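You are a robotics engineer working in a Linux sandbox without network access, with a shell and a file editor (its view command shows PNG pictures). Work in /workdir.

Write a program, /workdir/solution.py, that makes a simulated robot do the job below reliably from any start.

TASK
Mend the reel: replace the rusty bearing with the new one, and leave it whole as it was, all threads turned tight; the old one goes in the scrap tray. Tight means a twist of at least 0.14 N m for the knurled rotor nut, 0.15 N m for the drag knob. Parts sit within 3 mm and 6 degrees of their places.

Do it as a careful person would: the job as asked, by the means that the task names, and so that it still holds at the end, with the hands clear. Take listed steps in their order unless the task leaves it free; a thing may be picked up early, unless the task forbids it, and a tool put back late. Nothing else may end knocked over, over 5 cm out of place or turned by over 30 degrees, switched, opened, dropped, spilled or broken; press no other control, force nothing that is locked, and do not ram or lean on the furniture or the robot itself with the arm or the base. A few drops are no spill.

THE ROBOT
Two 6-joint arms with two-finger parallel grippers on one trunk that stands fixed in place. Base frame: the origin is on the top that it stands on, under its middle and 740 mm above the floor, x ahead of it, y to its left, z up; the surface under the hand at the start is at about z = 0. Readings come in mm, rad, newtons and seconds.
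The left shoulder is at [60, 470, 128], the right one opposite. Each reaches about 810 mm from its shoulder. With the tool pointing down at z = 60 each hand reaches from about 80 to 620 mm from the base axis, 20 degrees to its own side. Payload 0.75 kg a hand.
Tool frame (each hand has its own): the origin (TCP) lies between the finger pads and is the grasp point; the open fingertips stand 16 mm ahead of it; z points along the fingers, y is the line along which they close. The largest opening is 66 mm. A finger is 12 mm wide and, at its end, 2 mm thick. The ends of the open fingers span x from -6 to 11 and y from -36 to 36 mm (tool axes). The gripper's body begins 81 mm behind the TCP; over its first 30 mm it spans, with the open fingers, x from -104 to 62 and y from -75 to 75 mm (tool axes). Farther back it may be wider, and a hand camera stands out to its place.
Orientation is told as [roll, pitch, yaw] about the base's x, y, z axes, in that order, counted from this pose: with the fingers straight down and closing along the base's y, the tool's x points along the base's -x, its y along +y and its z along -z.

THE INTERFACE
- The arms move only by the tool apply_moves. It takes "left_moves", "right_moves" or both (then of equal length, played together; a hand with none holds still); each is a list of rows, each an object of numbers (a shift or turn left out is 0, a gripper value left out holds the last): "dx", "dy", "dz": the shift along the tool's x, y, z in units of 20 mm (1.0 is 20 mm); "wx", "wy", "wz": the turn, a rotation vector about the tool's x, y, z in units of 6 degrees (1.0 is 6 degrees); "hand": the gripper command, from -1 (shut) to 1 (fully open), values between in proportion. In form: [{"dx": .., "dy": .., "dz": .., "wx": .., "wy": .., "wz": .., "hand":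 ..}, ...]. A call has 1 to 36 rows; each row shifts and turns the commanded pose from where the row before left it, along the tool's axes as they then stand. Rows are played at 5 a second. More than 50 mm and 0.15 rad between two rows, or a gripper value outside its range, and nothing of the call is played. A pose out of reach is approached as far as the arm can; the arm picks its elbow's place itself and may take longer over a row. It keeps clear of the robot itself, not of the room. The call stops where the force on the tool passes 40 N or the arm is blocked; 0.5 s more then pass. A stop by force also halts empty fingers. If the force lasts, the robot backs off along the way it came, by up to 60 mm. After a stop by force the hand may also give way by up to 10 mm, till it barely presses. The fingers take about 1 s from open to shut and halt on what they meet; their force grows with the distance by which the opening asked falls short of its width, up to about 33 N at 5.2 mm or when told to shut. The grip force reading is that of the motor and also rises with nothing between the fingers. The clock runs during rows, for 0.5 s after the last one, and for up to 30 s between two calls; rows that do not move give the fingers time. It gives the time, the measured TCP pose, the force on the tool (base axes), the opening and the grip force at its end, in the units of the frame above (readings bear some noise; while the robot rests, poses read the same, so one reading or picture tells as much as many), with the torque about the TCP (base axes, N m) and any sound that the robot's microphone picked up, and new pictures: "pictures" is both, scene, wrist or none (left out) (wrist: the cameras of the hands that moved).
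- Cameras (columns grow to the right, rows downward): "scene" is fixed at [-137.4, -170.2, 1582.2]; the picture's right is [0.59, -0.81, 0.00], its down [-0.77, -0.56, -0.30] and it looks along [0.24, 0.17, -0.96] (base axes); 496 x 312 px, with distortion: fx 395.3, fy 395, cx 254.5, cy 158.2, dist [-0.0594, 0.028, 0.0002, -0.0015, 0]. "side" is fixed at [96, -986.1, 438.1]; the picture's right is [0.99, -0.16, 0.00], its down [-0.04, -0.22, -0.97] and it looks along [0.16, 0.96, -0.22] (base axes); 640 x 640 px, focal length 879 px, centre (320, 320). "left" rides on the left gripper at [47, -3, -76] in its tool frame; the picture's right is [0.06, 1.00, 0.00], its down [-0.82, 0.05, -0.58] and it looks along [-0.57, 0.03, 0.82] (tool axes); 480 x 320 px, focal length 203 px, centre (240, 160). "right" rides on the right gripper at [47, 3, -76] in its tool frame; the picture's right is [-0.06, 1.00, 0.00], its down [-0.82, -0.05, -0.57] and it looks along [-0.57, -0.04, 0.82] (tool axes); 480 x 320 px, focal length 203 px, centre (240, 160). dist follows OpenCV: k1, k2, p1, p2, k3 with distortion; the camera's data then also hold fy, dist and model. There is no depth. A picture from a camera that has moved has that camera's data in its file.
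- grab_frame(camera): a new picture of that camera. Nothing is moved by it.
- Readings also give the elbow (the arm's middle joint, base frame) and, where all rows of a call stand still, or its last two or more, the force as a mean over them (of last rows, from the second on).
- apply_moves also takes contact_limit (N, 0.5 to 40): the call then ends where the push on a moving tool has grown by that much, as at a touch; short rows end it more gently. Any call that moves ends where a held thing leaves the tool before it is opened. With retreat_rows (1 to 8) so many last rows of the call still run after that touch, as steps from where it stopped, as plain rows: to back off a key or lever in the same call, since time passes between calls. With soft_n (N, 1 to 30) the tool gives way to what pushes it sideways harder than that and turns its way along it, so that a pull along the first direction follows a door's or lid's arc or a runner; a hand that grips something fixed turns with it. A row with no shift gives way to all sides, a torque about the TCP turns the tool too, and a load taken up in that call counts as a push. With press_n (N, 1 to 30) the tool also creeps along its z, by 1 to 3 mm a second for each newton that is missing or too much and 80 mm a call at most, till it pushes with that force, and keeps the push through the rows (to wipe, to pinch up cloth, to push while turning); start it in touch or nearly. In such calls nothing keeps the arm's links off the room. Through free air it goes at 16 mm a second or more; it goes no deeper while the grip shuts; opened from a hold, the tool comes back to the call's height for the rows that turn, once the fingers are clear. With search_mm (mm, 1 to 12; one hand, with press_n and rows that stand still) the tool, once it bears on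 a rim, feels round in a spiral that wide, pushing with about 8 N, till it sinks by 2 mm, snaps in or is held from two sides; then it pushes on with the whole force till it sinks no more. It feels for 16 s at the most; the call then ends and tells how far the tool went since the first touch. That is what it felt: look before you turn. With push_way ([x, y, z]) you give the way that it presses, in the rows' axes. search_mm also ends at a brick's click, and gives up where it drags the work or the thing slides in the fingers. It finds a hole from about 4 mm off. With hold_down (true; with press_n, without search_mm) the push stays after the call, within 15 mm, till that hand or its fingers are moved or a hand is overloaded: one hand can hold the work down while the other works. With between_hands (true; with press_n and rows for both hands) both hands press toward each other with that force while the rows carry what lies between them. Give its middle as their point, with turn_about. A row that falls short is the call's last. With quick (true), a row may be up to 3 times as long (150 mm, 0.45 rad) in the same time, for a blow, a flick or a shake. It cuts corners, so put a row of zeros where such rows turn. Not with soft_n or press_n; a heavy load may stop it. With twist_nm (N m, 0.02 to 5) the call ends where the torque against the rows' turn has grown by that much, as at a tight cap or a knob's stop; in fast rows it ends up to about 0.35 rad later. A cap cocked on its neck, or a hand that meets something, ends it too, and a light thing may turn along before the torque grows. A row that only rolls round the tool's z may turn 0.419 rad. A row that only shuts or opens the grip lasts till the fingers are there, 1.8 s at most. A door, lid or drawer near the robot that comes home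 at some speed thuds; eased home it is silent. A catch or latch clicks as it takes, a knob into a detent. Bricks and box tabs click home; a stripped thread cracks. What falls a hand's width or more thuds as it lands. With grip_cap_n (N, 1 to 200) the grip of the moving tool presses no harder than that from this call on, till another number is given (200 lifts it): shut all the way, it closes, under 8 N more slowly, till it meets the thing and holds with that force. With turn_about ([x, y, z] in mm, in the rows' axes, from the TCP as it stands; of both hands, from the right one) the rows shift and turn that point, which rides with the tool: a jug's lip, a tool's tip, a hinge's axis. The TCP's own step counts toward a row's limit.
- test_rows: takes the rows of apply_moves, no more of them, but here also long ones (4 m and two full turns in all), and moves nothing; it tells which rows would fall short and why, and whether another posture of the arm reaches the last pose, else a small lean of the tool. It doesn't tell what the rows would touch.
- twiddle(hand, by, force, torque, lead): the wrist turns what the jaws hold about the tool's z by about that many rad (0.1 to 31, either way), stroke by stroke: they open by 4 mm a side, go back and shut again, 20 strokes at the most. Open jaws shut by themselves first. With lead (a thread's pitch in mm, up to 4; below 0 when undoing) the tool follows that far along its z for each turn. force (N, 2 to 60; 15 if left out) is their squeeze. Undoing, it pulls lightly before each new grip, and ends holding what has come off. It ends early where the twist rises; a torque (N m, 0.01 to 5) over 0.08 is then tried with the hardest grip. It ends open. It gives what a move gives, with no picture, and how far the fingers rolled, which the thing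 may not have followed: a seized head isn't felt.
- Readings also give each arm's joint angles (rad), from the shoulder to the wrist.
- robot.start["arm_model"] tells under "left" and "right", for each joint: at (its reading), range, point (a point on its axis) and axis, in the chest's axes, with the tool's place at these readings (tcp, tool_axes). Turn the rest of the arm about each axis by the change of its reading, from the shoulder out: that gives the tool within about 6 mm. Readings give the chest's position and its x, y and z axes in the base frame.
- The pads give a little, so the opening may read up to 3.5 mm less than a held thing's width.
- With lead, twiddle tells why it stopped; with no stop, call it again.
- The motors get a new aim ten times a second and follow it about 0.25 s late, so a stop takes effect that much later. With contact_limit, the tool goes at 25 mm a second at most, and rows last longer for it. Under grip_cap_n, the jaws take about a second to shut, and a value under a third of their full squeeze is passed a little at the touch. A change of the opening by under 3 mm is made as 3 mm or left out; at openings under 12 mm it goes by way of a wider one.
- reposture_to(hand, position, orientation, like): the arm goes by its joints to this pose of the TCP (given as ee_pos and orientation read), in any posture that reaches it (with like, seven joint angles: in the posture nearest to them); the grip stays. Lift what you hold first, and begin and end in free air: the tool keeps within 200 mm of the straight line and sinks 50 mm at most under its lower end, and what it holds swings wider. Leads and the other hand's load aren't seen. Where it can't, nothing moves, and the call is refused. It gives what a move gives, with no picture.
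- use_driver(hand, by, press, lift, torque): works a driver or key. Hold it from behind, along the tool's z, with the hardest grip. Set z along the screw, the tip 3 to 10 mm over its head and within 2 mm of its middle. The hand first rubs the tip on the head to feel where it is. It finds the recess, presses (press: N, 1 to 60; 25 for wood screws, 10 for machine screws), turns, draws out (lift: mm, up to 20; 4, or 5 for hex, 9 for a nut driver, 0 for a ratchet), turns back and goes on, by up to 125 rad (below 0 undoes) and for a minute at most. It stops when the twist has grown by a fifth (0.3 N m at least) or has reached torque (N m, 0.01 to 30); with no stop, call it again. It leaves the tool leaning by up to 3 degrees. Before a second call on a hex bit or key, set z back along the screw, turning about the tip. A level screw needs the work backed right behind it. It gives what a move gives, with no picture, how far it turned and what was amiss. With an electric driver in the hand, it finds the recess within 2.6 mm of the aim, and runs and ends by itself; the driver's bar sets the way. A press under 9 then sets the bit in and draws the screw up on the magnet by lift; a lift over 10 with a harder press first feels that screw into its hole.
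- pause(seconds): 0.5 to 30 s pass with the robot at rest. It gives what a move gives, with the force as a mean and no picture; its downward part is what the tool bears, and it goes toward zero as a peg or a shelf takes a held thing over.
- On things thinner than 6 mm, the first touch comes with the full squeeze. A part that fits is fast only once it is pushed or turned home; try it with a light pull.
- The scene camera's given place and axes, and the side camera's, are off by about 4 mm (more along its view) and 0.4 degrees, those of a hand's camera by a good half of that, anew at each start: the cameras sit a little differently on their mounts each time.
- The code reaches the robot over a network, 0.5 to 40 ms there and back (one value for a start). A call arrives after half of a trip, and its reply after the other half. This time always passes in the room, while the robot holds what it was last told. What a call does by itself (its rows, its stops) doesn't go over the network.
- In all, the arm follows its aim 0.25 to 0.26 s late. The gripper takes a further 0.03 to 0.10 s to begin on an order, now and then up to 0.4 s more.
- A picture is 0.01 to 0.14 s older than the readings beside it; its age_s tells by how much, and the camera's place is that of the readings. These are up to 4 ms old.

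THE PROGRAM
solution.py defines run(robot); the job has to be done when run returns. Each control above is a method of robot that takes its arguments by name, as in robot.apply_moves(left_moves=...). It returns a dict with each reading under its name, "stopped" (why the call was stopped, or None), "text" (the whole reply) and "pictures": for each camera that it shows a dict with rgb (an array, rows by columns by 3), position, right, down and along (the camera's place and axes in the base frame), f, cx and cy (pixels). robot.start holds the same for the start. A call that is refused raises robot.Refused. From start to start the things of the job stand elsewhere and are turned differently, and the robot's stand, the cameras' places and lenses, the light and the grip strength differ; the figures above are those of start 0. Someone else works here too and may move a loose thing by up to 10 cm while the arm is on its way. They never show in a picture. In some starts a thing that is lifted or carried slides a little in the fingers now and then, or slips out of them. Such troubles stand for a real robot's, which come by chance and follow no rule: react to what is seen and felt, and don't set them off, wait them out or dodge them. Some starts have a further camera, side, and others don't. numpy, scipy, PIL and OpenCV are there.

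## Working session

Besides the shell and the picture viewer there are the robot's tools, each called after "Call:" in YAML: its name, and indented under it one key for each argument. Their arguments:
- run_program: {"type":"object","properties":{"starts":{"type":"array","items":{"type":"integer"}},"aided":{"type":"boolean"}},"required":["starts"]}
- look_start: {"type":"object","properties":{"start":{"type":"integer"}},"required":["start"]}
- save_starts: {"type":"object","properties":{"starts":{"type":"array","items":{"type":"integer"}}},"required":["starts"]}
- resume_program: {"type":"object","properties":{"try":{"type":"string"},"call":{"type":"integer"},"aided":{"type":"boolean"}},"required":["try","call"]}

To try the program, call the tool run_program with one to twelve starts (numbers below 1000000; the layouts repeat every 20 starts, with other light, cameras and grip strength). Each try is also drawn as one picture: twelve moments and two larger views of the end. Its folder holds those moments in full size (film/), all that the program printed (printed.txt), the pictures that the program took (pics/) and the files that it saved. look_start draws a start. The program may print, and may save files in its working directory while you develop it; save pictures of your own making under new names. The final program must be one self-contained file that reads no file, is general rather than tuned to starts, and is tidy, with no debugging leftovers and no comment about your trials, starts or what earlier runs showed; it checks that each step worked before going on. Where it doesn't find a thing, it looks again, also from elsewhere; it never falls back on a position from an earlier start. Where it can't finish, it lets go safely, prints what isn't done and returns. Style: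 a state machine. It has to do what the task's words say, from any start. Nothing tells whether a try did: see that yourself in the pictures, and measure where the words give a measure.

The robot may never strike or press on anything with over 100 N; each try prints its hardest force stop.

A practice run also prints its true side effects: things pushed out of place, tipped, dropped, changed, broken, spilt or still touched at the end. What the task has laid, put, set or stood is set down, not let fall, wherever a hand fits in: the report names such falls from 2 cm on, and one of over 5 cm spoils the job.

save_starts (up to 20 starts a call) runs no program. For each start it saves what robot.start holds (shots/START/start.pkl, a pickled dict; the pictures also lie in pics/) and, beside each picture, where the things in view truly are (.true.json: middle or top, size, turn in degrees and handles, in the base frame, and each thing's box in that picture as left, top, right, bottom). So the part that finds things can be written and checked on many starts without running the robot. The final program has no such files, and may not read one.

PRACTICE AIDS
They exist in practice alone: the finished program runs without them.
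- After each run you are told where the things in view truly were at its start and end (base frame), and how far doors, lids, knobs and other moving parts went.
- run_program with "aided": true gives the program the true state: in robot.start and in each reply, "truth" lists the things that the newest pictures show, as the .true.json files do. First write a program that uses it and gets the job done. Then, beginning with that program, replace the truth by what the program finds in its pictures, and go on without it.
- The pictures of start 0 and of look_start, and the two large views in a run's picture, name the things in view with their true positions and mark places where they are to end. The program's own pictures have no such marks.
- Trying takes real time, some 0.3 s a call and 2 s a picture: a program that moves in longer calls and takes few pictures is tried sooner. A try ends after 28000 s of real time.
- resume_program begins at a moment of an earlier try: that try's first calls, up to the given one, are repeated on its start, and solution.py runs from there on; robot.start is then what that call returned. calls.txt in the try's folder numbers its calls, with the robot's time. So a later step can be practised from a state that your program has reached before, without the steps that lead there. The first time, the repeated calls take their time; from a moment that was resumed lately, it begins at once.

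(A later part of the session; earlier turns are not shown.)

```bash
cd /workdir; cat src/70_job.py | head -420
```

```text
# ---------------------------------------------------------------- the robot at the bench

class Worker:
    """The skills that the job's states are made of: moving, gripping and looking."""

    LEANS = vec(0, 15, -15, 25, -25, 33, -33, 40, -40) * DEG
    LOOSE = 10          # N: in so light a grip a part that is pressed onto its rim swings toward its foot
    PRESS = 12          # the opening with which the fingertips press on a part

    def __init__(self, robot):
        self.robot, self.bench = robot, Bench()
        self.arms = [Arm(robot, side, robot.start) for side in ("left", "right")]
        self.main = self.helper = None  # the arm nearer the reel, and the other
        self.arm = None                 # the one that is at work
        self.part = None                # the part being handled
        self.held = None                # its pose in the tool frame while it is held
        self.yaw = 0.0                  # the hand's yaw for work on the shaft
        self.tried = []                 # the grasps that have come to nothing since the last good one

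    # -------------------------------------------------- moving

    def travel(self, goal, arm=None, margin=14.0):
        arm = arm or self.arm
        points = hand_points(arm.width)
        if self.held and arm is self.arm:
            points = np.vstack([points, self.held.apply(self.part.corners())])
        arm.glide(*route(arm, goal, points, self.bench.solids(), margin))
        if apart(arm.station, goal) > 25:
            raise Trouble(f"the {arm.side} arm did not get through")

    def rest(self, arm, swing=0.0):
        shoulder = arm.linkage.shoulder[:2]
        yaw = -np.sign(shoulder[1]) * swing
        self.travel(vec(*shoulder + 250 * toward(yaw), 330, yaw, 0), arm, margin=30)

    def use(self, arm):
        """Makes this arm the working one."""
        if arm is not self.arm:
            self.rest(self.arm)
            self.arm = arm
        if not arm.calibrated:
            self.calibrate()

    def on_axis(self, z, yaw):
        return vec(*self.bench.reel.p[:2], z, yaw, 0)

    def at_shaft(self, point, within=10):
        return norm((point[:3] - self.bench.reel.p)[:2]) < within and point[2] > 80

    def rise(self):
        """Draws the hand straight up, out of whatever it is among."""
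        here = self.arm.station
        z = SHAFT_TOP + 32 if self.at_shaft(here) else 90
        self.arm.glide(self.arm.within_reach(at_height(here, max(z, min(here[2] + 10, 300)))), step=10)

    def draw_back(self, station):
        """Takes the open hand away from the part: along the fingers, on which it may lean, if there is room."""
        arm, way = self.arm, along([station, backed(station, Bench.HOVER)], 10)
        room = clearance(arm, way, hand_points(arm.width), self.bench.solids(without=self.part)).min() > 4
        away = backed if room else raised
        arm.glide(away(arm.station, 25), step=8)
        arm.glide(away(station, Bench.HOVER), step=10 if abs(station[4]) > 5 * DEG else 30)

    # -------------------------------------------------- gripping

    def close(self, force=200):
        self.arm.grip(0, force)
        if not self.part.fits(self.arm.width):
            raise Trouble(f"the fingers did not close on the {self.part.name}")

    def release(self):
        self.held = None
        self.arm.grip(opening(self.part))

    def reach_down(self, grasp):
        """Lowers the open fingers round the part from just over it."""
        arm = self.arm
        arm.settle(at_height(grasp, arm.station[2]), 0.8)
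        if arm.creep(grasp, step=5, lag=4.5):
            raise Trouble(f"the fingers do not get round the {self.part.name}")
        arm.settle(grasp, 0.7)

    def just_over(self, grasp):
        return at_height(grasp, self.part.top(self.part.pose) + 25)

    def take_thread(self, yaw, force):
        """Rolls the open hand to this yaw and takes the threaded part anew."""
        arm, part = self.arm, self.part
        if arm.width < opening(part) - 4:
            self.release()
        arm.roll(yaw - arm.station[3])
        arm.settle(self.on_axis(part.pose.p[2] + part.grip, yaw), 1.0)
        self.close(force)

    def turn_thread(self, angle, **options):
        """Turns the held part, anticlockwise from above; tells whether the twist ended that."""
        arm, part = self.arm, self.part
        before = arm.station[3]
        ended = arm.roll(angle, **options)
        over = part.over + PITCH * (arm.station[3] - before) / (2 * np.pi)
        part.pose = self.bench.home(part, np.clip(over, 0, part.thread))
        return ended

    def foot(self):
        """Where the held part's foot is."""
        return self.arm.tool.apply(self.held.p)

    def tilt_in_hand(self):
        """The lean at which the held part hangs upright."""
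        return np.pi if self.part.by_faces else station_of(self.held.inverse(), 0)[4]

    def best_lean(self):
        return 0.0 if self.part.by_faces else np.clip(self.tilt_in_hand(), self.LEANS.min(), self.LEANS.max())

    def yaw_for_reel(self):
        """The hand's yaw at which the held part is turned as it belongs on the reel."""
        hanging = tool_pose(np.zeros(3), self.yaw, self.best_lean()) @ self.held
        way = self.main.bearing(self.bench.reel.p)
        return way + wrap(self.yaw + self.part.keyed * (heading(self.bench.reel) - heading(hanging)) - way)

    def station_for(self, point, yaw):
        """The station that holds the part as upright as may be, standing on this point."""
        lean = self.best_lean()
        hanging = tool_pose(np.zeros(3), yaw, lean) @ self.held
        lowest = (self.part.corners() @ hanging.R[2]).min()
        return np.r_[point - hanging.p - lowest * UP, yaw, lean]

    def reaches_tray(self, arm, lean=0.0):
        return self.bench.grasps(arm, self.bench.old, self.bench.tray_floor(), lean)[1].max() > 6

    def taker(self):
        """The arm that is to bring the part to its place."""
        return self.helper if self.part is self.bench.old and not self.reaches_tray(self.main) else self.main

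    def plan_grasp(self):
        """The arm, station and clearance for picking the part up: along its axis and by its taker, if may be."""
        part, taker, options = self.part, self.taker(), []
        for (pose, by_faces, least), arm, lean in itertools.product(part.holds(), self.arms, self.LEANS):
            part.by_faces = by_faces
            stations, gaps = self.bench.grasps(arm, part, pose, lean)
            askew = np.arccos(np.clip(-station_poses(stations)[1][:, :, 2] @ pose.R[:, 2], -1, 1))
            gaps[askew < least] = -1000
            turn = abs(stations[:, 3] - (self.yaw if arm is self.main else arm.bearing(pose.p)))
            regrasp = (arm is not taker) | (askew > 6 * DEG)
            failures = sum(norm((stations - tried) * [1, 1, 1, 30, 60]) < 20 for tried in self.tried)
            merits = (np.interp(gaps, (-1000, 9, 14), (-1000, 9, 10)) - 2 * askew - 0.3 * turn - 3 * regrasp
                      - by_faces * (3 + abs(lean)) - 0.3 * (arm is not taker) - 2 * failures)
            best = merits.argmax()
            options.append((merits[best], arm, stations[best], gaps[best], pose, by_faces))
        _, arm, station, gap, part.pose, part.by_faces = max(options, key=lambda option: option[0])
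        return arm, station, gap

    def plan_drag(self):
        """The arm, stations and clearance for fingertips that come down on the part and draw it into the open."""
        part, way, options = self.part, self.bench.way_out(self.part), []
        way = np.vstack([vec(*way[0, :2], part.solid(part.pose).top + 12), way, way[-1] + 30 * UP])
        for arm, turn in itertools.product(self.arms, np.arange(-165, 180, 15) * DEG):
            yaw = arm.bearing(part.pose.p) + turn
            stations = np.array([(*point - tool_pose(np.zeros(3), yaw).apply(FINGERTIP), yaw, 0) for point in way])
            gap = clearance(arm, stations, hand_points(self.PRESS), self.bench.solids(without=part)).min()
            options.append((min(gap, 14) - abs(turn) - 2 * (arm is not self.arm), arm, stations[:-1], gap))
        return max(options, key=lambda option: option[0])[1:]

    def set_down(self, spot, yaw, place):
        """Stands the held part on a spot, lets go, and sees whether it stands there."""
        arm, part, bench = self.arm, self.part, self.bench
        planned = self.station_for(spot.p, yaw)
        self.travel(raised(planned, 45))
        self.check_hold()
        station = self.station_for(spot.p, yaw)
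        if abs(station[4] - planned[4]) > 7 * DEG:
            raise Trouble(f"the {part.name} has swung in the fingers")
        arm.glide(raised(station, 14), step=10)
        if not arm.creep(raised(station, -14), lag=3.5) or arm.station[2] > station[2] + 9:
            raise Trouble(f"the {part.name} finds no clear ground")
        pose = arm.tool @ self.held
        if toppled(pose) and not part.by_faces:
            arm.grip(0, self.LOOSE)
            arm.creep(raised(arm.station, -12), lag=3.5)
        self.release()
        bench.put(part, place, upright(*pose.p[:2], spot.p[2], heading(pose)))
        self.draw_back(station)
        pose = not toppled(pose) and self.sight(self.look(), part.pose, part.doubt(part.pose, 2))
        bench.put(part, place if pose else "lost", pose)

    # -------------------------------------------------- looking

    def scan(self, *names):
        """Finds things from afar. The arms swing so that they hide nothing for good, and their cameras help out."""
        found, brightest = dict.fromkeys(names), 0
        for swing in vec(0, 70, 35, 85) * DEG:
            for arm in self.arms:
                self.rest(arm, swing)
            picture = self.robot.grab_frame(camera="scene")["pictures"]["scene"]
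            brightest = np.maximum(brightest, picture["rgb"])
            scene = View({**picture, "rgb": brightest})
            if swing:
                found = {name: found[name] or PATTERNS[name].spot(scene) for name in names}
                if all(found.values()):
                    return found, scene
        for arm in self.arms:
            view = arm.look()
            found = {name: found[name] or PATTERNS[name].spot(view) for name in names}
        return found, scene

    def calibrate(self):
        """Looks at the reel from several sides to learn where the working hand and its camera truly are."""
        arm, axis = self.arm, self.bench.reel.p[:2]
        if arm is self.main:
            views = ((30, 310, 0), (0, 280, 130), (0, 280, -130), (150, 170, 0), (0, 260, -50), (0, 250, 60))
        else:
            views = ((130, 290, 0), (150, 220, 40), (180, 140, -30), (180, 140, 25))
        arm.calibration.reset()
        arm.grip(66)
        seen = 0
        for back, z, turn in views:
            for yaw in arm.bearing(axis) + vec(0, 20, -20, 40, -40) * DEG:
                station = arm.within_reach(vec(*axis - back * toward(yaw), z, yaw + turn * DEG, 0))
                if clearance(arm, station[None], hand_points(66), self.bench.solids())[0] > (20 if seen else 35):
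                    self.travel(station, margin=14 if seen else 35)
                    seen += self.align(arm.look())
                    break
        if seen < 2:
            raise Trouble(f"the {arm.side} camera does not make out the reel")
        arm.calibrated = True

    def align(self, view):
        """Corrects the arm's calibration by the reel; tells whether that is made out in the view."""
        arm, reel, outline = self.arm, self.bench.reel, self.bench.reel_outline
        if view.sees(view.project(reel.apply(outline(reel.local(view.pose.p)).points))).sum() < 70:
            return False
        effort = (400, 3) if arm.calibrated else (4000, 8)
        found = fit(view, outline, reel, arm.calibration.doubt(arm.read, reel), *effort)
        if found.support > 0.5:
            arm.calibration.learn(arm.read, view, found, reel)
            view.pose = arm.calibration.camera(arm.read)
        return found.support > 0.5

    def look(self):
        view = self.arm.look()
        if self.held:
            self.part.pose = self.arm.tool @ self.held
        self.align(view)
        return view

    def look_at(self, point, heights, eyes):
        """A picture of the point, from a place that is then added to the eyes; None if no new one is to be had."""
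        options = []
        for arm in self.arms:
            for station, eye in zip(*self.bench.vantages(arm, point, heights)):
                if all(norm(eye - other) > 45 for other in eyes):
                    cost = norm(eye - point) + 10 * abs(station[3] - arm.bearing(point)) + 150 * (arm is not self.arm)
                    options.append((cost, arm, station, eye))
        if not options:
            return None
        _, arm, station, eye = min(options, key=lambda option: option[0])
        eyes.append(eye)
        self.use(arm)
        arm.grip(66)
        self.travel(station)
        return self.look()

    def look_down_shaft(self):
        self.use(self.main)
        arm, z = self.arm, max(SHAFT_TOP, self.part.pose.p[2] + self.part.height) + 30
        self.release()
        if self.at_shaft(arm.station):
            arm.glide(self.on_axis(z, arm.station[3]), step=12)
        else:
            self.travel(self.on_axis(z, self.yaw))
        arm.settle(self.on_axis(z, arm.station[3]), 1.5)
        return self.look()

    def sight(self, view, guess, cov, share=0.62):
        """The pose of the part, which stands still near the guess, or None."""
        part = self.part
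        found = fit(view, part.outline, guess, cov + self.arm.calibration.doubt(self.arm.read, guess))
        if part.keyed:
            found = part.fit_turn(view, found.pose)
        return found.pose if part.shows(found, share) else None

    def sight_on_shaft(self, view, guess, shift=0.4, share=0.62):
        self.bench.mask_shaft(view, self.part.top(guess) + 12)
        return self.sight(view, guess, spread(shift, shift, 3, DEG, DEG, self.part.keyed * 4 * DEG + 1e-3), share)

    def check_hold(self):
        """Measures how the part lies in the fingers; it can slide between them and swing about their tips."""
        part, view, tool = self.part, self.look(), self.arm.tool
        if not part.fits(self.arm.width):
            raise Trouble(f"the {part.name} has left the fingers")
        guess = tool @ self.held
        ways = np.kron(np.eye(2), tool.R)
        ways[:3, 4] = np.cross(tool.R[:, 1], guess.p - tool.apply(16 * UP))
        fits = []
        for slide, swing, samples in ((2, 3 * DEG, 1500), (5, 12 * DEG, 6000)):
            cov = ways @ spread(slide, 0.4, slide, 0.5 * DEG, swing, part.keyed * 2 * DEG + 1e-3) @ ways.T
            fits.append(fit(view, part.outline, guess, cov, samples))
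            if part.shows(fits[-1], 0.85):
                break
        found = max((found for found in fits if part.shows(found, 0.55)), key=lambda found: found.merit, default=None)
        if not found:
            raise Trouble(f"the {part.name} is not made out in the fingers")
        self.held, part.pose = tool.inverse() @ found.pose, found.pose


# ---------------------------------------------------------------- the job

class Job(Worker):
    """A state machine: each state is a method that does one step, checks it and returns the next state."""

    STROKE = 300 * DEG
    TWIST = 0.28        # N m, read at the wrist: what counts as tight, with a margin for the wrist's friction
    PATIENCE = 18       # so often a part may be gone for
    ROUNDS = 16         # so many places a search may look at
    MISHAPS = 25        # so many steps may go wrong

    def __init__(self, robot):
        super().__init__(robot)
        self.scene = None   # the table from above, as it was at first
        self.chart = None   # the search that is under way
        self.mishaps = 0

    def run(self):
        state = self.survey
        while state and self.mishaps < self.MISHAPS + 4:
            try:
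                state = state()
            except (Trouble, self.robot.Refused) as trouble:
                print(f"{state.__name__}: {trouble}")
                self.mishaps += 1
                state = self.recover if self.arm and self.mishaps < self.MISHAPS else self.withdraw
        undone = self.bench.undone()
        print("Not done: " + "; ".join(undone) if undone else "The reel is mended; the rusty bearing is in the tray.")

    def survey(self):
        """Finds the things of the job, and chooses the arm that works on the reel."""
        bench = self.bench
        found, scene = self.scan(*PATTERNS)
        for name in ("reel", "tray"):
            if not found[name]:
                raise Trouble(f"the {name} is not found")
        bench.tray, bench.leaflet = found["tray"], found["leaflet"]
        bench.place_reel(found["reel"])
        bench.put(bench.new, "table" if found["new bearing"] else "lost", found["new bearing"] or bench.reel)
        bench.mask(scene)
        self.scene = scene
        self.main, self.helper = sorted(self.arms, key=lambda arm: norm(arm.linkage.shoulder - bench.reel.p))
        way = self.main.bearing(bench.reel.p)
        self.yaw = way + wrap(2 * (heading(bench.reel) - way)) / 2
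        self.arm = self.helper
        self.use(self.main)
        return self.choose

    def choose(self):
        """Picks the next part to handle."""
        bench = self.bench
        lost = [part for part in bench.parts if part.place == "lost"]
        if lost:
            self.part, state = lost[0], self.search if self.chart else self.miss
        elif bench.old.place == "shaft" or bench.stack and not bench.stack[-1].home:
            self.part, state = bench.stack[-1], self.reach_round
        elif bench.old.place != "tray":
            self.part, state = bench.old, self.pick_up
        elif bench.next_part():
            self.part, state = bench.next_part(), self.pick_up
        else:
            return self.withdraw
        self.part.handled += 1
        return state if self.part.handled <= self.PATIENCE else self.withdraw

    # -------------------------------------------------- taking a part off the shaft

    def reach_round(self):
        """Brings the open fingers down round the topmost part on the shaft."""
        part, bench = self.part, self.bench
        if not self.sight_on_shaft(self.look_down_shaft(), part.pose) and not part.home:
            bench.put(part, "lost")
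            return self.choose
        grasp = grasp_station(part, part.pose, self.yaw + part.keyed * wrap(heading(part.pose) - heading(bench.reel)))
        self.arm.glide(self.just_over(grasp), step=10)
        self.reach_down(grasp)
        if part.thread and part.over < part.thread + 4:
            return self.unscrew if bench.old.place == "shaft" else self.screw_on
        self.close()
        return self.lift_off

    def unscrew(self):
        """Undoes the whole length of the thread, stroke by stroke."""
        part = self.part
        first = self.arm.bearing(self.bench.reel.p) - self.STROKE / 2
        turns = max(part.thread - part.over, 0) / PITCH + 0.5
        part.home = False
        for _ in range(int(np.ceil(turns * 2 * np.pi / self.STROKE))):
            self.take_thread(first, 25 if part.over else 200)
            self.turn_thread(self.STROKE)
        self.close()
        return self.lift_off

    def lift_off(self):
        """Draws the part up off the shaft."""
        arm, part, bench = self.arm, self.part, self.bench
        self.held, part.home = arm.tool.inverse() @ part.pose, False
        top = raised(arm.station, max(SHAFT_TOP + 16 - self.foot()[2], 10))
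        top[:2] += (bench.reel.p - self.foot())[:2]
        if part.thread and arm.creep(at_height(top, arm.station[2] + 10), step=2.5, lag=3.5):
            raise Trouble(f"the thread still holds the {part.name}")
        bench.put(part, "hand")
        if arm.creep(top, step=8, lag=7):
            raise Trouble(f"the {part.name} sticks on the shaft")
        arm.glide(np.r_[top[:3], self.yaw, 0])
        self.check_hold()
        return self.deliver

    # -------------------------------------------------- carrying

    def deliver(self):
        """Decides where the held part goes."""
        bench, part, tilt = self.bench, self.part, self.tilt_in_hand()
```

```bash
cd /workdir; sed -n 420,700p src/70_job.py
```

```text
        bench, part, tilt = self.bench, self.part, self.tilt_in_hand()
        if part is bench.old and tilt == self.best_lean() and self.reaches_tray(self.arm, tilt):
            return self.scrap
        if part is bench.next_part() and self.arm is self.main and abs(tilt) < 5 * DEG:
            return self.slide_on
        return self.put_down

    def put_down(self):
        """Stands the part on a free spot from which the arm that needs it next can take it."""
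        arm, part, bench, taker = self.arm, self.part, self.bench, self.taker()
        lean = self.best_lean() * (abs(self.best_lean()) > 5 * DEG)
        stands = abs(self.tilt_in_hand() - lean) < 15 * DEG
        side = np.sign(arm.linkage.shoulder[1])

        def takers(spot):
            """A part that will not stand is laid across the arm, which can then lean both ways along it."""
            if stands:
                return [(arm, lean, [self.yaw_for_reel()] if part.keyed and arm is taker else None),
                        (taker, 0, [self.yaw] if part.keyed else None)]
            across = arm.bearing(spot) + vec(90, -90) * DEG
            return [(arm, lean, across + 90 * DEG * part.by_faces),
                    *((arm, each, across[:1]) for each in self.LEANS[-2:])]

        def cost(spots):
            if arm is not taker and stands:
                return np.maximum(*(norm(spots - each.linkage.shoulder) for each in self.arms))
            if part in (bench.old, bench.new):
                return norm(spots - part.pose.p)
            return norm(spots - bench.reel.p) + 3 * np.maximum(80 - side * spots[:, 1], 0)

        spot = bench.free_spot(part, takers, cost, (22, 14, 7) if stands else (75, 50, 22, 14, 7))
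        yaw = bench.best_grasp(arm, part, spot, *takers(spot.p)[0][1:])[3]
        bench.shunned.append(patch(spot.p, 10))
        self.set_down(spot, yaw, "table")
        bench.shunned.pop()
        return self.choose

    def scrap(self):
        """Stands the rusty bearing in the tray."""
        arm, bench = self.arm, self.bench
        station = bench.best_grasp(arm, self.part, bench.tray_floor(), self.best_lean())
        self.travel(arm.within_reach(at_height(station, 150)))
        view = self.look()
        cov = spread(8, 8, 1, 0.3 * DEG, 0.3 * DEG, 5 * DEG) + arm.calibration.doubt(arm.read, bench.tray)
        found = fit(view, tray_outline, bench.tray, cov, 3000)
        tray = found.pose if found.support > 0.65 else self.scan("tray")[0]["tray"]
        if not tray:
            raise Trouble("the tray is not found")
        moved, bench.tray = norm(tray.p - bench.tray.p) > 12, tray
        if moved:
            return self.deliver
        self.set_down(bench.tray_floor(), station[3], "tray")
        return self.choose

    def pick_up(self):
        """Takes the part from the table, looking again on the way down."""
        part, bench = self.part, self.bench
        arm, grasp, gap = self.plan_grasp()
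        if gap < 1:
            return self.drag_out
        self.tried.append(grasp)
        self.use(arm)
        self.release()
        self.travel(raised(grasp, Bench.HOVER))
        for shift in (5, 2):
            pose = self.sight(self.look(), part.pose, part.doubt(part.pose, shift))
            if not pose:
                return self.lose()
            grasp = grasp_station(part, pose, grasp[3] + wrap(heading(pose) - heading(part.pose)), grasp[4])
            part.pose = pose
            arm.glide(self.just_over(grasp), step=12)
        self.reach_down(grasp)
        self.close()
        self.held = arm.tool.inverse() @ part.pose
        if not part.by_faces:
            self.held = squared(self.held)
        bench.put(part, "hand")
        arm.glide(raised(grasp, 40), step=10)
        self.check_hold()
        part.blanks, self.tried = (), []
        return self.deliver

    def drag_out(self):
        """No hand gets round the part: the fingertips press on it and draw it into the open."""
        part, bench = self.part, self.bench
        if part is bench.old and bench.in_tray(part.pose.p):
            bench.put(part, "tray")
            return self.choose
        arm, (over, *way), gap = self.plan_drag()
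        if gap > 1:
            self.use(arm)
            arm.grip(self.PRESS, 6)
            self.travel(over)
            arm.settle(over, 1.2)
        if gap <= 1 or not arm.creep(raised(way[0], -part.top(part.pose) / 2), lag=3):
            self.lose()
            raise Trouble(f"no hand gets at the {part.name}")
        bench.put(part, "lost")
        arm.glide(*(at_height(station, arm.station[2] - 3) for station in way), step=6, trust=0)
        self.rise()
        return self.choose

    # -------------------------------------------------- putting a part onto the shaft

    def slide_on(self):
        """Lowers the part over the shaft till it rests on its seat or on its thread, feeling round if it catches."""
        arm, part, bench = self.arm, self.part, self.bench
        self.travel(self.station_for(bench.reel.p + UP * (SHAFT_TOP + 16), self.yaw_for_reel()))
        self.check_hold()
        rest, rise = part.seat + part.thread, -6
        for radius, angle in [(0, 0), *itertools.product((1.3, 2.6), vec(0, 180, 60, 240, 120, 300) * DEG)]:
            if abs(self.tilt_in_hand()) > 9 * DEG:
                break
            goal = self.station_for(bench.reel.p + vec(*radius * toward(angle), part.seat - 10), self.yaw_for_reel())
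            arm.settle(at_height(goal, arm.station[2] + rise), 0.5)
            arm.creep(goal)
            if self.foot()[2] > rest + 2:
                self.check_hold()
            if self.foot()[2] < rest + 3.5:
                bench.put(part, "shaft", bench.home(part, part.thread))
                return self.screw_on if part.thread else self.let_go
            rise = 5
        raise Trouble(f"the {part.name} does not go onto the shaft")

    def screw_on(self):
        """Runs the part down its thread, with a grip so light that it slips at the seat."""
        arm, part = self.arm, self.part
        first = arm.bearing(self.bench.reel.p) + self.STROKE / 2
        for _ in range(int(part.thread / PITCH * 2)):
            if not self.held:
                self.take_thread(first, 15)
            if part.over > part.thread - 1.3 * PITCH or not part.over:
                arm.glide(self.on_axis(arm.station[2] - 2, arm.station[3]), trust=0)
            step = 0.4 if part.over > 2 * PITCH else 0.17
            ended = self.turn_thread(first - self.STROKE - arm.station[3], twist_nm=0.13, step=step)
            self.release()
            if ended:
                return self.tighten
        raise Trouble(f"the {part.name} does not draw tight")

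    def tighten(self):
        """Turns on by degrees with a firm grip till the twist is reached; a part that jams early comes off again."""
        arm, part = self.arm, self.part
        self.take_thread(self.yaw, 28)
        twists = [0.0]
        for _ in range(40):
            self.turn_thread(-DEG)
            twists.append(arm.value("ft_torque")[2])
            if np.mean(twists[-2:]) > self.TWIST or twists[-1] > 1.4 * self.TWIST:
                jammed, part.pose = part.over > 2 * PITCH, self.bench.home(part)
                return self.unscrew if jammed else self.let_go
        self.release()
        part.handled += 1
        return self.screw_on if part.handled <= self.PATIENCE else self.withdraw

    def let_go(self):
        """Opens the fingers, rises and sees whether the part is at its place."""
        part, bench = self.part, self.bench
        pose = self.sight_on_shaft(self.look_down_shaft(), part.pose)
        if not pose:
            bench.put(part, "lost")
        elif pose.p[2] > part.seat + 5 or abs(wrap(heading(pose) - heading(part.pose))) > 4.5 * DEG:
            part.pose = upright(*part.pose.p[:2], pose.p[2], heading(pose))
        else:
            part.home = True
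        return self.choose

    # -------------------------------------------------- finding a part that has slipped or been moved

    def lose(self):
        """Gives up the place at which the part was thought to be."""
        self.part.blanks += (self.part.middle(self.part.pose),)
        self.bench.put(self.part, "lost")
        return self.choose

    def miss(self):
        """Looks for the part on the shaft, if it was last there, and else begins a search of the table."""
        part, bench = self.part, self.bench
        last = part.pose
        if self.at_shaft(last.p, 140):
            seated = part.pose = upright(*bench.reel.p[:2], part.seat + part.thread, heading(last))
            view = self.look_down_shaft()
            pose = self.sight_on_shaft(view, seated, share=0.72)
            if pose:
                pose = upright(*seated.p, heading(pose))
            elif part.seat < SLEEVE_TOP:
                pose = self.sight_on_shaft(view, Pose(vec(*seated.p[:2], SLEEVE_TOP), seated.R), 2, 0.72)
            if pose:
                bench.put(part, "shaft", pose)
                return self.choose
        part.pose = last
        self.chart = Chart(part, [solid for solid in bench.solids() if solid.top > 10])
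        self.note_suspects(self.look())
        return self.search

    def note_suspects(self, view):
        part, bench, chart = self.part, self.bench, self.chart
        bench.mask(view)
        fits = [bench.fit_lying(part, view, point) for point in chart.spots(view)]
        signs = sorted((part.evidence(view, found) * chart.worth(found.pose.p), *part.middle(found.pose))
                       for found in fits)
        chart.suspects = [vec(*point) for strength, *point in signs[-2:] if strength > 2.5]

    def search(self):
        """Looks at the place where the part is now likeliest to be."""
        chart = self.chart
        if chart.suspects:
            return self.inspect
        if chart.rounds >= self.ROUNDS:
            return self.withdraw
        if chart.rounds >= 2 and not chart.compared:
            _, scene = self.scan()
            self.bench.mask(scene)
            chart.compare(self.scene, scene)
        view = self.look_at(chart.next_point(), (170, 240), chart.eyes)
        chart.rounds += 1 if view else 0.25
        if view:
            self.note_suspects(view)
        return self.search

    def inspect(self):
        """Looks from close by at what may be the part, and from a further side if that leaves a doubt."""
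        part, bench = self.part, self.bench
        point, eyes, total = self.chart.suspects.pop(), [], 0
        for needed in (8, 11):
            view = self.look_at(point, (90, 130, 180, 240), eyes)
            if not view:
                break
            bench.mask(view)
            found = part.fit_resting(view, bench.ground(point), 5, propped=True)
            evidence = part.evidence(view, found)
            total += evidence
            if evidence < 3:
                break
            if total > needed:
                bench.put(part, "table", found.pose)
                self.chart = None
                return self.choose
        part.blanks += (point,)
        return self.search

    # -------------------------------------------------- after a step that went wrong, and at the end

    def recover(self):
        """Gets the hand clear and sees what has become of the part."""
        arm, part, bench = self.arm, self.part, self.bench
        if part and part.place == "hand":
            arm.grip(0)
            part.pose = arm.tool @ self.held
            clear = raised(arm.station, max(SHAFT_TOP + 16 - part.pose.p[2], 5))
            if not part.fits(arm.width):
                bench.put(part, "lost")
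            elif self.at_shaft(part.pose.p) and arm.creep(clear, step=5, lag=7):
                bench.put(part, "shaft", bench.home(part, self.foot()[2] - part.seat))
            else:
                self.rise()
                return self.put_down
        if part:
            self.release()
        self.rise()
        return self.choose if self.main.calibrated else self.survey

    def withdraw(self):
        """Sets down what is still held, and draws the hand back."""
        if self.part and self.part.place == "hand" and self.part.fits(self.arm.width):
            try:
                self.put_down()
            except Trouble:
                self.arm.creep(at_height(self.arm.station, 16), step=5)
                self.bench.put(self.part, "lost")
        if self.arm:
            self.held = None
            self.arm.grip(66)
            self.rise()
            self.rest(self.arm)


def run(robot):
    Job(robot).run()
```

```bash
cd /workdir; cat src/10_view.py; cat src/20_hand.py
```

```text
# ---------------------------------------------------------------- pictures and outline fitting

EDGE_NOISE = 0.7    # pixels


class View:
    """A picture with the pose and the lens of its camera."""

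    DIRECTIONS = 8

    def __init__(self, picture):
        self.rgb = np.asarray(picture["rgb"], np.float32)
        axes = np.array([picture["right"], picture["down"], picture["along"]], float).T
        self.pose = Pose(np.array(picture["position"], float), Rotation.from_matrix(axes).as_matrix())
        self.focal = vec(picture["f"], picture.get("fy", picture["f"]))
        self.centre = vec(picture["cx"], picture["cy"]) - 0.5
        self.dist = picture.get("dist")
        self.size = vec(*self.rgb.shape[1::-1])
        self.blind = np.zeros(self.rgb.shape[:2], np.uint8)
        self.channels, self.gaps = {}, {}

    def project(self, points):
        q = self.pose.local(points)
        xy = q[..., :2] / np.maximum(q[..., 2:], 1.0)
        if self.dist is not None:
            k1, k2, p1, p2, k3 = self.dist
            x, y = np.moveaxis(np.clip(xy, -1.5, 1.5), -1, 0)
            r = x * x + y * y
            gain = 1 + r * (k1 + r * (k2 + r * k3))
            xy = np.stack([x * gain + 2 * p1 * x * y + p2 * (r + 2 * x * x),
                           y * gain + 2 * p2 * x * y + p1 * (r + 2 * y * y)], -1)
        return xy * self.focal + self.centre

    def on_level(self, pixels, z):
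        """Where the rays through these pixels meet the level plane at height z."""
        xy = (np.reshape(pixels, (-1, 2)) - self.centre) / self.focal
        if self.dist is not None:
            xy = cv2.undistortPoints(xy[:, None], np.eye(3), np.array(self.dist, float))[:, 0]
        rays = np.c_[xy, np.ones(len(xy))] @ self.pose.R.T
        return self.pose.p + rays * (z - self.pose.p[2]) / np.minimum(rays[:, 2:], -1e-3)

    def read(self, image, pixels, outside=0):
        u = np.rint(np.clip(pixels, -1, 1e4)).astype(int)
        inside = ((u >= 0) & (u < self.size)).all(-1)
        u = u * inside[..., None]
        return np.where(inside, image[u[..., 1], u[..., 0]], outside)

    def sees(self, pixels):
        return ((pixels > 2) & (pixels < self.size - 3)).all(-1) & (self.read(self.blind, pixels) == 0)

    def silhouette(self, points):
        """A mask of what a convex thing with these corners hides."""
        mask, points = np.zeros_like(self.blind), points[self.pose.local(points)[:, 2] > 5]
        if len(points):
            pixels = np.int32(np.rint(np.clip(self.project(points), -3000, 3000)))
            cv2.fillConvexPoly(mask, cv2.convexHull(pixels), 1)
        return mask

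    def cover(self, points):
        self.blind |= self.silhouette(points)

    def colours(self, points):
        """Samples of the colours on a convex thing with these corners, and of those round it."""
        mask = self.silhouette(points)
        depth, gap = (cv2.distanceTransform(side, cv2.DIST_L2, 3) * (self.blind == 0) for side in (mask, 1 - mask))
        image = cv2.GaussianBlur(self.rgb, (0, 0), 0.8) + 12
        on, around = image[depth > 1.5], image[(gap > 2.5) & (gap < 3 + 0.35 * np.sqrt(mask.sum()))]
        return on[::len(on) // 200 + 1], around[::len(around) // 400 + 1]

    def channel(self, name):
        """The colour picture, or a map that is high on things of one hue."""
        if name not in self.channels:
            red, green, blue = np.moveaxis(self.rgb, -1, 0)
            level = cv2.GaussianBlur(self.rgb.mean(2), (0, 0), 4) + 20
            hues = {"green": green - red, "red": red - 1.8 * green,
                    "dark": np.minimum(np.float32(0.5 * np.percentile(red, 80)) - red, 0)}
            image = self.rgb if name == "any" else hues[name][..., None]
            self.channels[name] = image * (100 / level)[..., None]
        return self.channels[name]

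    def gap_maps(self, name):
        """For each edge direction, the distance to the nearest such edge."""
        if name not in self.gaps:
            image = cv2.GaussianBlur(self.channel(name), (0, 0), 0.8)
            image = image.reshape(*self.blind.shape, -1)
            dx, dy = (cv2.Sobel(image, cv2.CV_32F, *d).reshape(image.shape) for d in ((1, 0), (0, 1)))
            best = np.argmax(dx * dx + dy * dy, 2)[..., None]
            dx, dy = (np.take_along_axis(d, best, 2)[..., 0] for d in (dx, dy))
            edges = cv2.Canny(dx.astype(np.int16), dy.astype(np.int16), 25, 50, L2gradient=True) > 0
            angle = np.arctan2(dy, dx)
            maps = []
            for k in range(self.DIRECTIONS):
                near = abs(wrap(2 * angle - k * 2 * np.pi / self.DIRECTIONS)) < 40 * DEG
                maps.append(cv2.distanceTransform(np.uint8(~(edges & near)), cv2.DIST_L2, 3))
            self.gaps[name] = np.minimum(maps, 20)
        return self.gaps[name]

    def edge_offsets(self, name, pixels, normals, reach):
        """How far along each normal the likeliest edge lies; nan where there is none."""
        steps = np.arange(-reach - 1, reach + 1.01, 0.5)
        line = pixels[:, None] + normals[:, None] * steps[:, None]
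        across = (normals[:, ::-1] * [1, -1])[:, None]
        profile = sum(cv2.remap(self.channel(name), np.float32(line + k * across), None, cv2.INTER_CUBIC,
                                borderMode=cv2.BORDER_REPLICATE) for k in (-1, 0, 1)) / 3
        slope = profile[:, 2:] - profile[:, :-2]
        slope = norm(slope) if name == "any" else -slope
        before, peak, after = slope[:, :-2], slope[:, 1:-1], slope[:, 2:]
        steps = steps[2:-2]
        merit = np.where((peak >= before) & (peak >= after) & (peak > 6),
                         np.sqrt(abs(peak)) * np.exp(-(steps / reach) ** 2), 0)
        at = np.arange(len(pixels)), merit.argmax(1)
        bend = np.minimum(before[at] - 2 * peak[at] + after[at], -1e-6)
        return np.where(merit[at] > 0, steps[at[1]] + 0.25 * (before[at] - after[at]) / bend, np.nan)


@dataclass
class Outline:
    """Points on a thing's edges, each with the edge's way (anticlockwise from above) and its channel."""
    points: np.ndarray
    ways: np.ndarray
    kinds: np.ndarray

    def __add__(self, other):
        return Outline(np.r_[self.points, other.points], np.r_[self.ways, other.ways],
                       np.r_[self.kinds, other.kinds])

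    def __getitem__(self, which):
        return Outline(self.points[which], self.ways[which], self.kinds[which])


def ring(radius, z, count=48, centre=(0, 0), kind="any"):
    angle = np.arange(count) * 2 * np.pi / count
    out = np.c_[np.cos(angle), np.sin(angle), 0 * angle]
    return Outline(vec(*centre, z) + radius * out, np.cross(UP, out), np.full(count, kind))


def edge(a, b, count, kind="any"):
    a, b = np.array(a, float), np.array(b, float)
    share = (np.arange(count)[:, None] + 0.5) / count
    return Outline(a + share * (b - a), np.tile((b - a) / norm(b - a), (count, 1)), np.full(count, kind))


def box_outline(eye, boxes):
    """The contours of boxes (the limits of x, y and z for each), as far as these do not hide each other."""
    edges = []
    for box, way, i, j in itertools.product(boxes, range(3), (0, 1), (0, 1)):
        facing, a, b = (eye[:, None] - box) * [-1, 1] > 0, (way + 1) % 3, (way + 2) % 3
        if facing[a, i] != facing[b, j]:
            ends = np.roll([(end, box[a, i], box[b, j]) for end in box[way] + (1, -1)], way, 1)
            edges.append(edge(*ends, int(np.ptp(box[way]) / 2)))
    outline = sum(edges[1:], edges[0])
    ray = eye - outline.points
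    shares = np.sort((boxes[:, None] - outline.points[..., None]) / (ray[..., None] + 1e-9))
    inside = shares[..., 1].min(-1) - np.maximum(shares[..., 0].max(-1), 0)
    return outline[(inside * norm(ray) < 1.5).all(0)]


def hidden(eye, points, cylinders):
    """Which points lie behind upright cylinders (x, y, radius, bottom, top), seen from eye."""
    ray = eye - points
    flat = np.square(ray[:, :2]).sum(1) + 1e-9
    result = np.zeros(len(points), bool)
    for x, y, radius, bottom, top in cylinders:
        start = points[:, :2] - (x, y)
        half = (start * ray[:, :2]).sum(1)
        root = np.sqrt(np.maximum(half ** 2 - flat * (np.square(start).sum(1) - radius ** 2), 0))
        low, high = np.sort((vec(bottom, top)[:, None] - points[:, 2]) / (ray[:, 2] + 1e-9), 0)
        inside = np.minimum((root - half) / flat, high) - np.maximum(np.maximum((-root - half) / flat, low), 0)
        result |= inside * norm(ray) > 2.5
    return result


@dataclass
class Fit:
    pose: Pose
    support: float      # share of the outline in view that lies on edges
    count: int          # points that lie on edges
    weight: np.ndarray  # what the picture alone tells about the pose: information matrix ...
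    pull: np.ndarray    # ... and information vector, about pose
    merit: float


def thinned(view, shape, pose):
    """The outline shape(eye) as the view has it, without points that fall together in the picture."""
    outline = shape(pose.local(view.pose.p))
    cells = np.rint(view.project(pose.apply(outline.points)) / 2)
    return outline[np.unique(cells, axis=0, return_index=True)[1]]


def outline_in_view(view, outline, pose):
    points = pose.apply(outline.points)
    pixels = view.project(points)
    ways = view.project(points + 0.1 * outline.ways @ pose.R.T) - pixels
    return points, pixels, ways[:, ::-1] * [-1, 1] / (norm(ways)[:, None] + 1e-12)


def refine(view, shape, guess, cov, pose, reaches=(4, 3, 2, 2)):
    """Pulls the outline shape(eye) onto the picture's edges, held by the guess and its covariance."""
    prior = np.linalg.inv(cov)
    outline = thinned(view, shape, pose)
    for reach in reaches:
        points, pixels, normals = outline_in_view(view, outline, pose)
        seen = view.sees(pixels)
        offsets = np.full(len(pixels), np.nan)
        for kind in set(outline.kinds[seen]):
            which = seen & (outline.kinds == kind)
            offsets[which] = view.edge_offsets(kind, pixels[which], normals[which], reach)
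        found = ~np.isnan(offsets)
        slope = np.stack([((view.project(points + 0.1 * axis) - pixels) * normals).sum(1) / 0.1
                          for axis in np.eye(3)], 1)
        jacobian = np.c_[slope, np.cross(points - pose.p, slope)][found]
        offsets, step = offsets[found], np.zeros(6)
        for width in (reach, reach / 2, reach / 4, reach / 4):
            trust = 1 / (1 + ((offsets - jacobian @ step) / width) ** 2) ** 2 / EDGE_NOISE ** 2
            weight = jacobian.T * trust @ jacobian
            step = np.linalg.solve(weight + prior, jacobian.T @ (trust * offsets) + prior @ guess.minus(pose))
        pose = pose.moved(step)
        offsets = offsets - jacobian @ step
    count = int((abs(offsets) < 0.7).sum())
    away = pose.minus(guess)
    merit = np.exp(-(offsets / 0.7) ** 2).sum() - 0.4 * seen.sum() - 0.5 * away @ prior @ away
    return Fit(pose, count / max(seen.sum(), 1), count, weight, jacobian.T @ (trust * offsets), merit)


def fit(view, shape, guess, cov, samples=1500, rivals=6):
    """The pose near the guess at which the outline matches the picture best."""
    outline = thinned(view, shape, guess)
    draws = np.random.default_rng(0).standard_normal((samples, 6)) * 1.3
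    draws[0] = 0
    twists = draws @ np.linalg.cholesky(cov).T
    points, _, normals = outline_in_view(view, outline, guess)
    turns = Rotation.from_rotvec(twists[:, 3:]).as_matrix()
    pixels = view.project((points - guess.p) @ turns.transpose(0, 2, 1) + (guess.p + twists[:, :3])[:, None])
    bins = np.rint(np.arctan2(normals[:, 1], normals[:, 0]) / np.pi * View.DIRECTIONS).astype(int) % View.DIRECTIONS
    gaps = np.zeros(pixels.shape[:2])
    for kind, k in set(zip(outline.kinds, bins)):
        which = (outline.kinds == kind) & (bins == k)
        gaps[:, which] = view.read(view.gap_maps(kind)[k], pixels[:, which])
    score = np.where(view.sees(pixels), 1 / (1 + (gaps / 2.5) ** 2), 0.3).sum(1) - 0.2 * np.square(draws).sum(1)
    fits = []
    for _ in range(rivals):
        best = score.argmax()
        if score[best] == -np.inf:
            break
        fits.append(refine(view, shape, guess, cov, guess.moved(twists[best])))
        score[norm(pixels - pixels[best]).mean(1) < 2] = -np.inf
    return max(fits, key=lambda f: f.merit)


# ---------------------------------------------------------------- the hand in its own picture

FINGERTIP = vec(3.3, 0, 16)     # the middle of the shut fingers' end, in the tool frame
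PAD = 11                        # parts are gripped so far ahead of the TCP


def finger_outline(width, kind):
    """The edges that a hand's camera sees of its two fingers, in the tool frame."""
    def finger(side):
        y = side * (width / 2 - 0.1)
        edges = (edge((-17.9, y + side * 4.6, -29), (-2.2, y + side * 0.2, 14), 16, kind)
                 + edge((0, y, 16), (6.7, y, 16), 10, kind)
                 + edge((8.4, y + side * 2.55, 15), (12.6, y + side * 11.85, -6), 16, kind))
        return Outline(edges.points, -side * edges.ways, edges.kinds)
    return finger(-1) + finger(1)


def fit_fingers(view, tool, width, cov):
    """Edges within the fingers run beside their outline, so their dark shape is found first."""
    rough = fit(view, lambda eye: finger_outline(width, "dark"), tool, cov)
    return refine(view, lambda eye: finger_outline(width, "any"), tool, cov, rough.pose, (2, 2, 2))


def blind_fingers(view, tool, width):
    """Marks the part of the picture that the fingers cover."""
    for side in (-1, 1):
        corners = vec((8.7, -0.5, 16.5), (-2, -0.5, 16.5), (-36, 8.5, -72),
                      (-20, 90, -60), (22, 90, -40), (22, 30, -40))
        corners[:, 1] = side * (corners[:, 1] + width / 2)
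        cv2.fillPoly(view.blind, [np.int32(np.rint(view.project(tool.apply(corners))))], 1)
    view.blind = cv2.dilate(view.blind, np.ones((3, 3), np.uint8))
```

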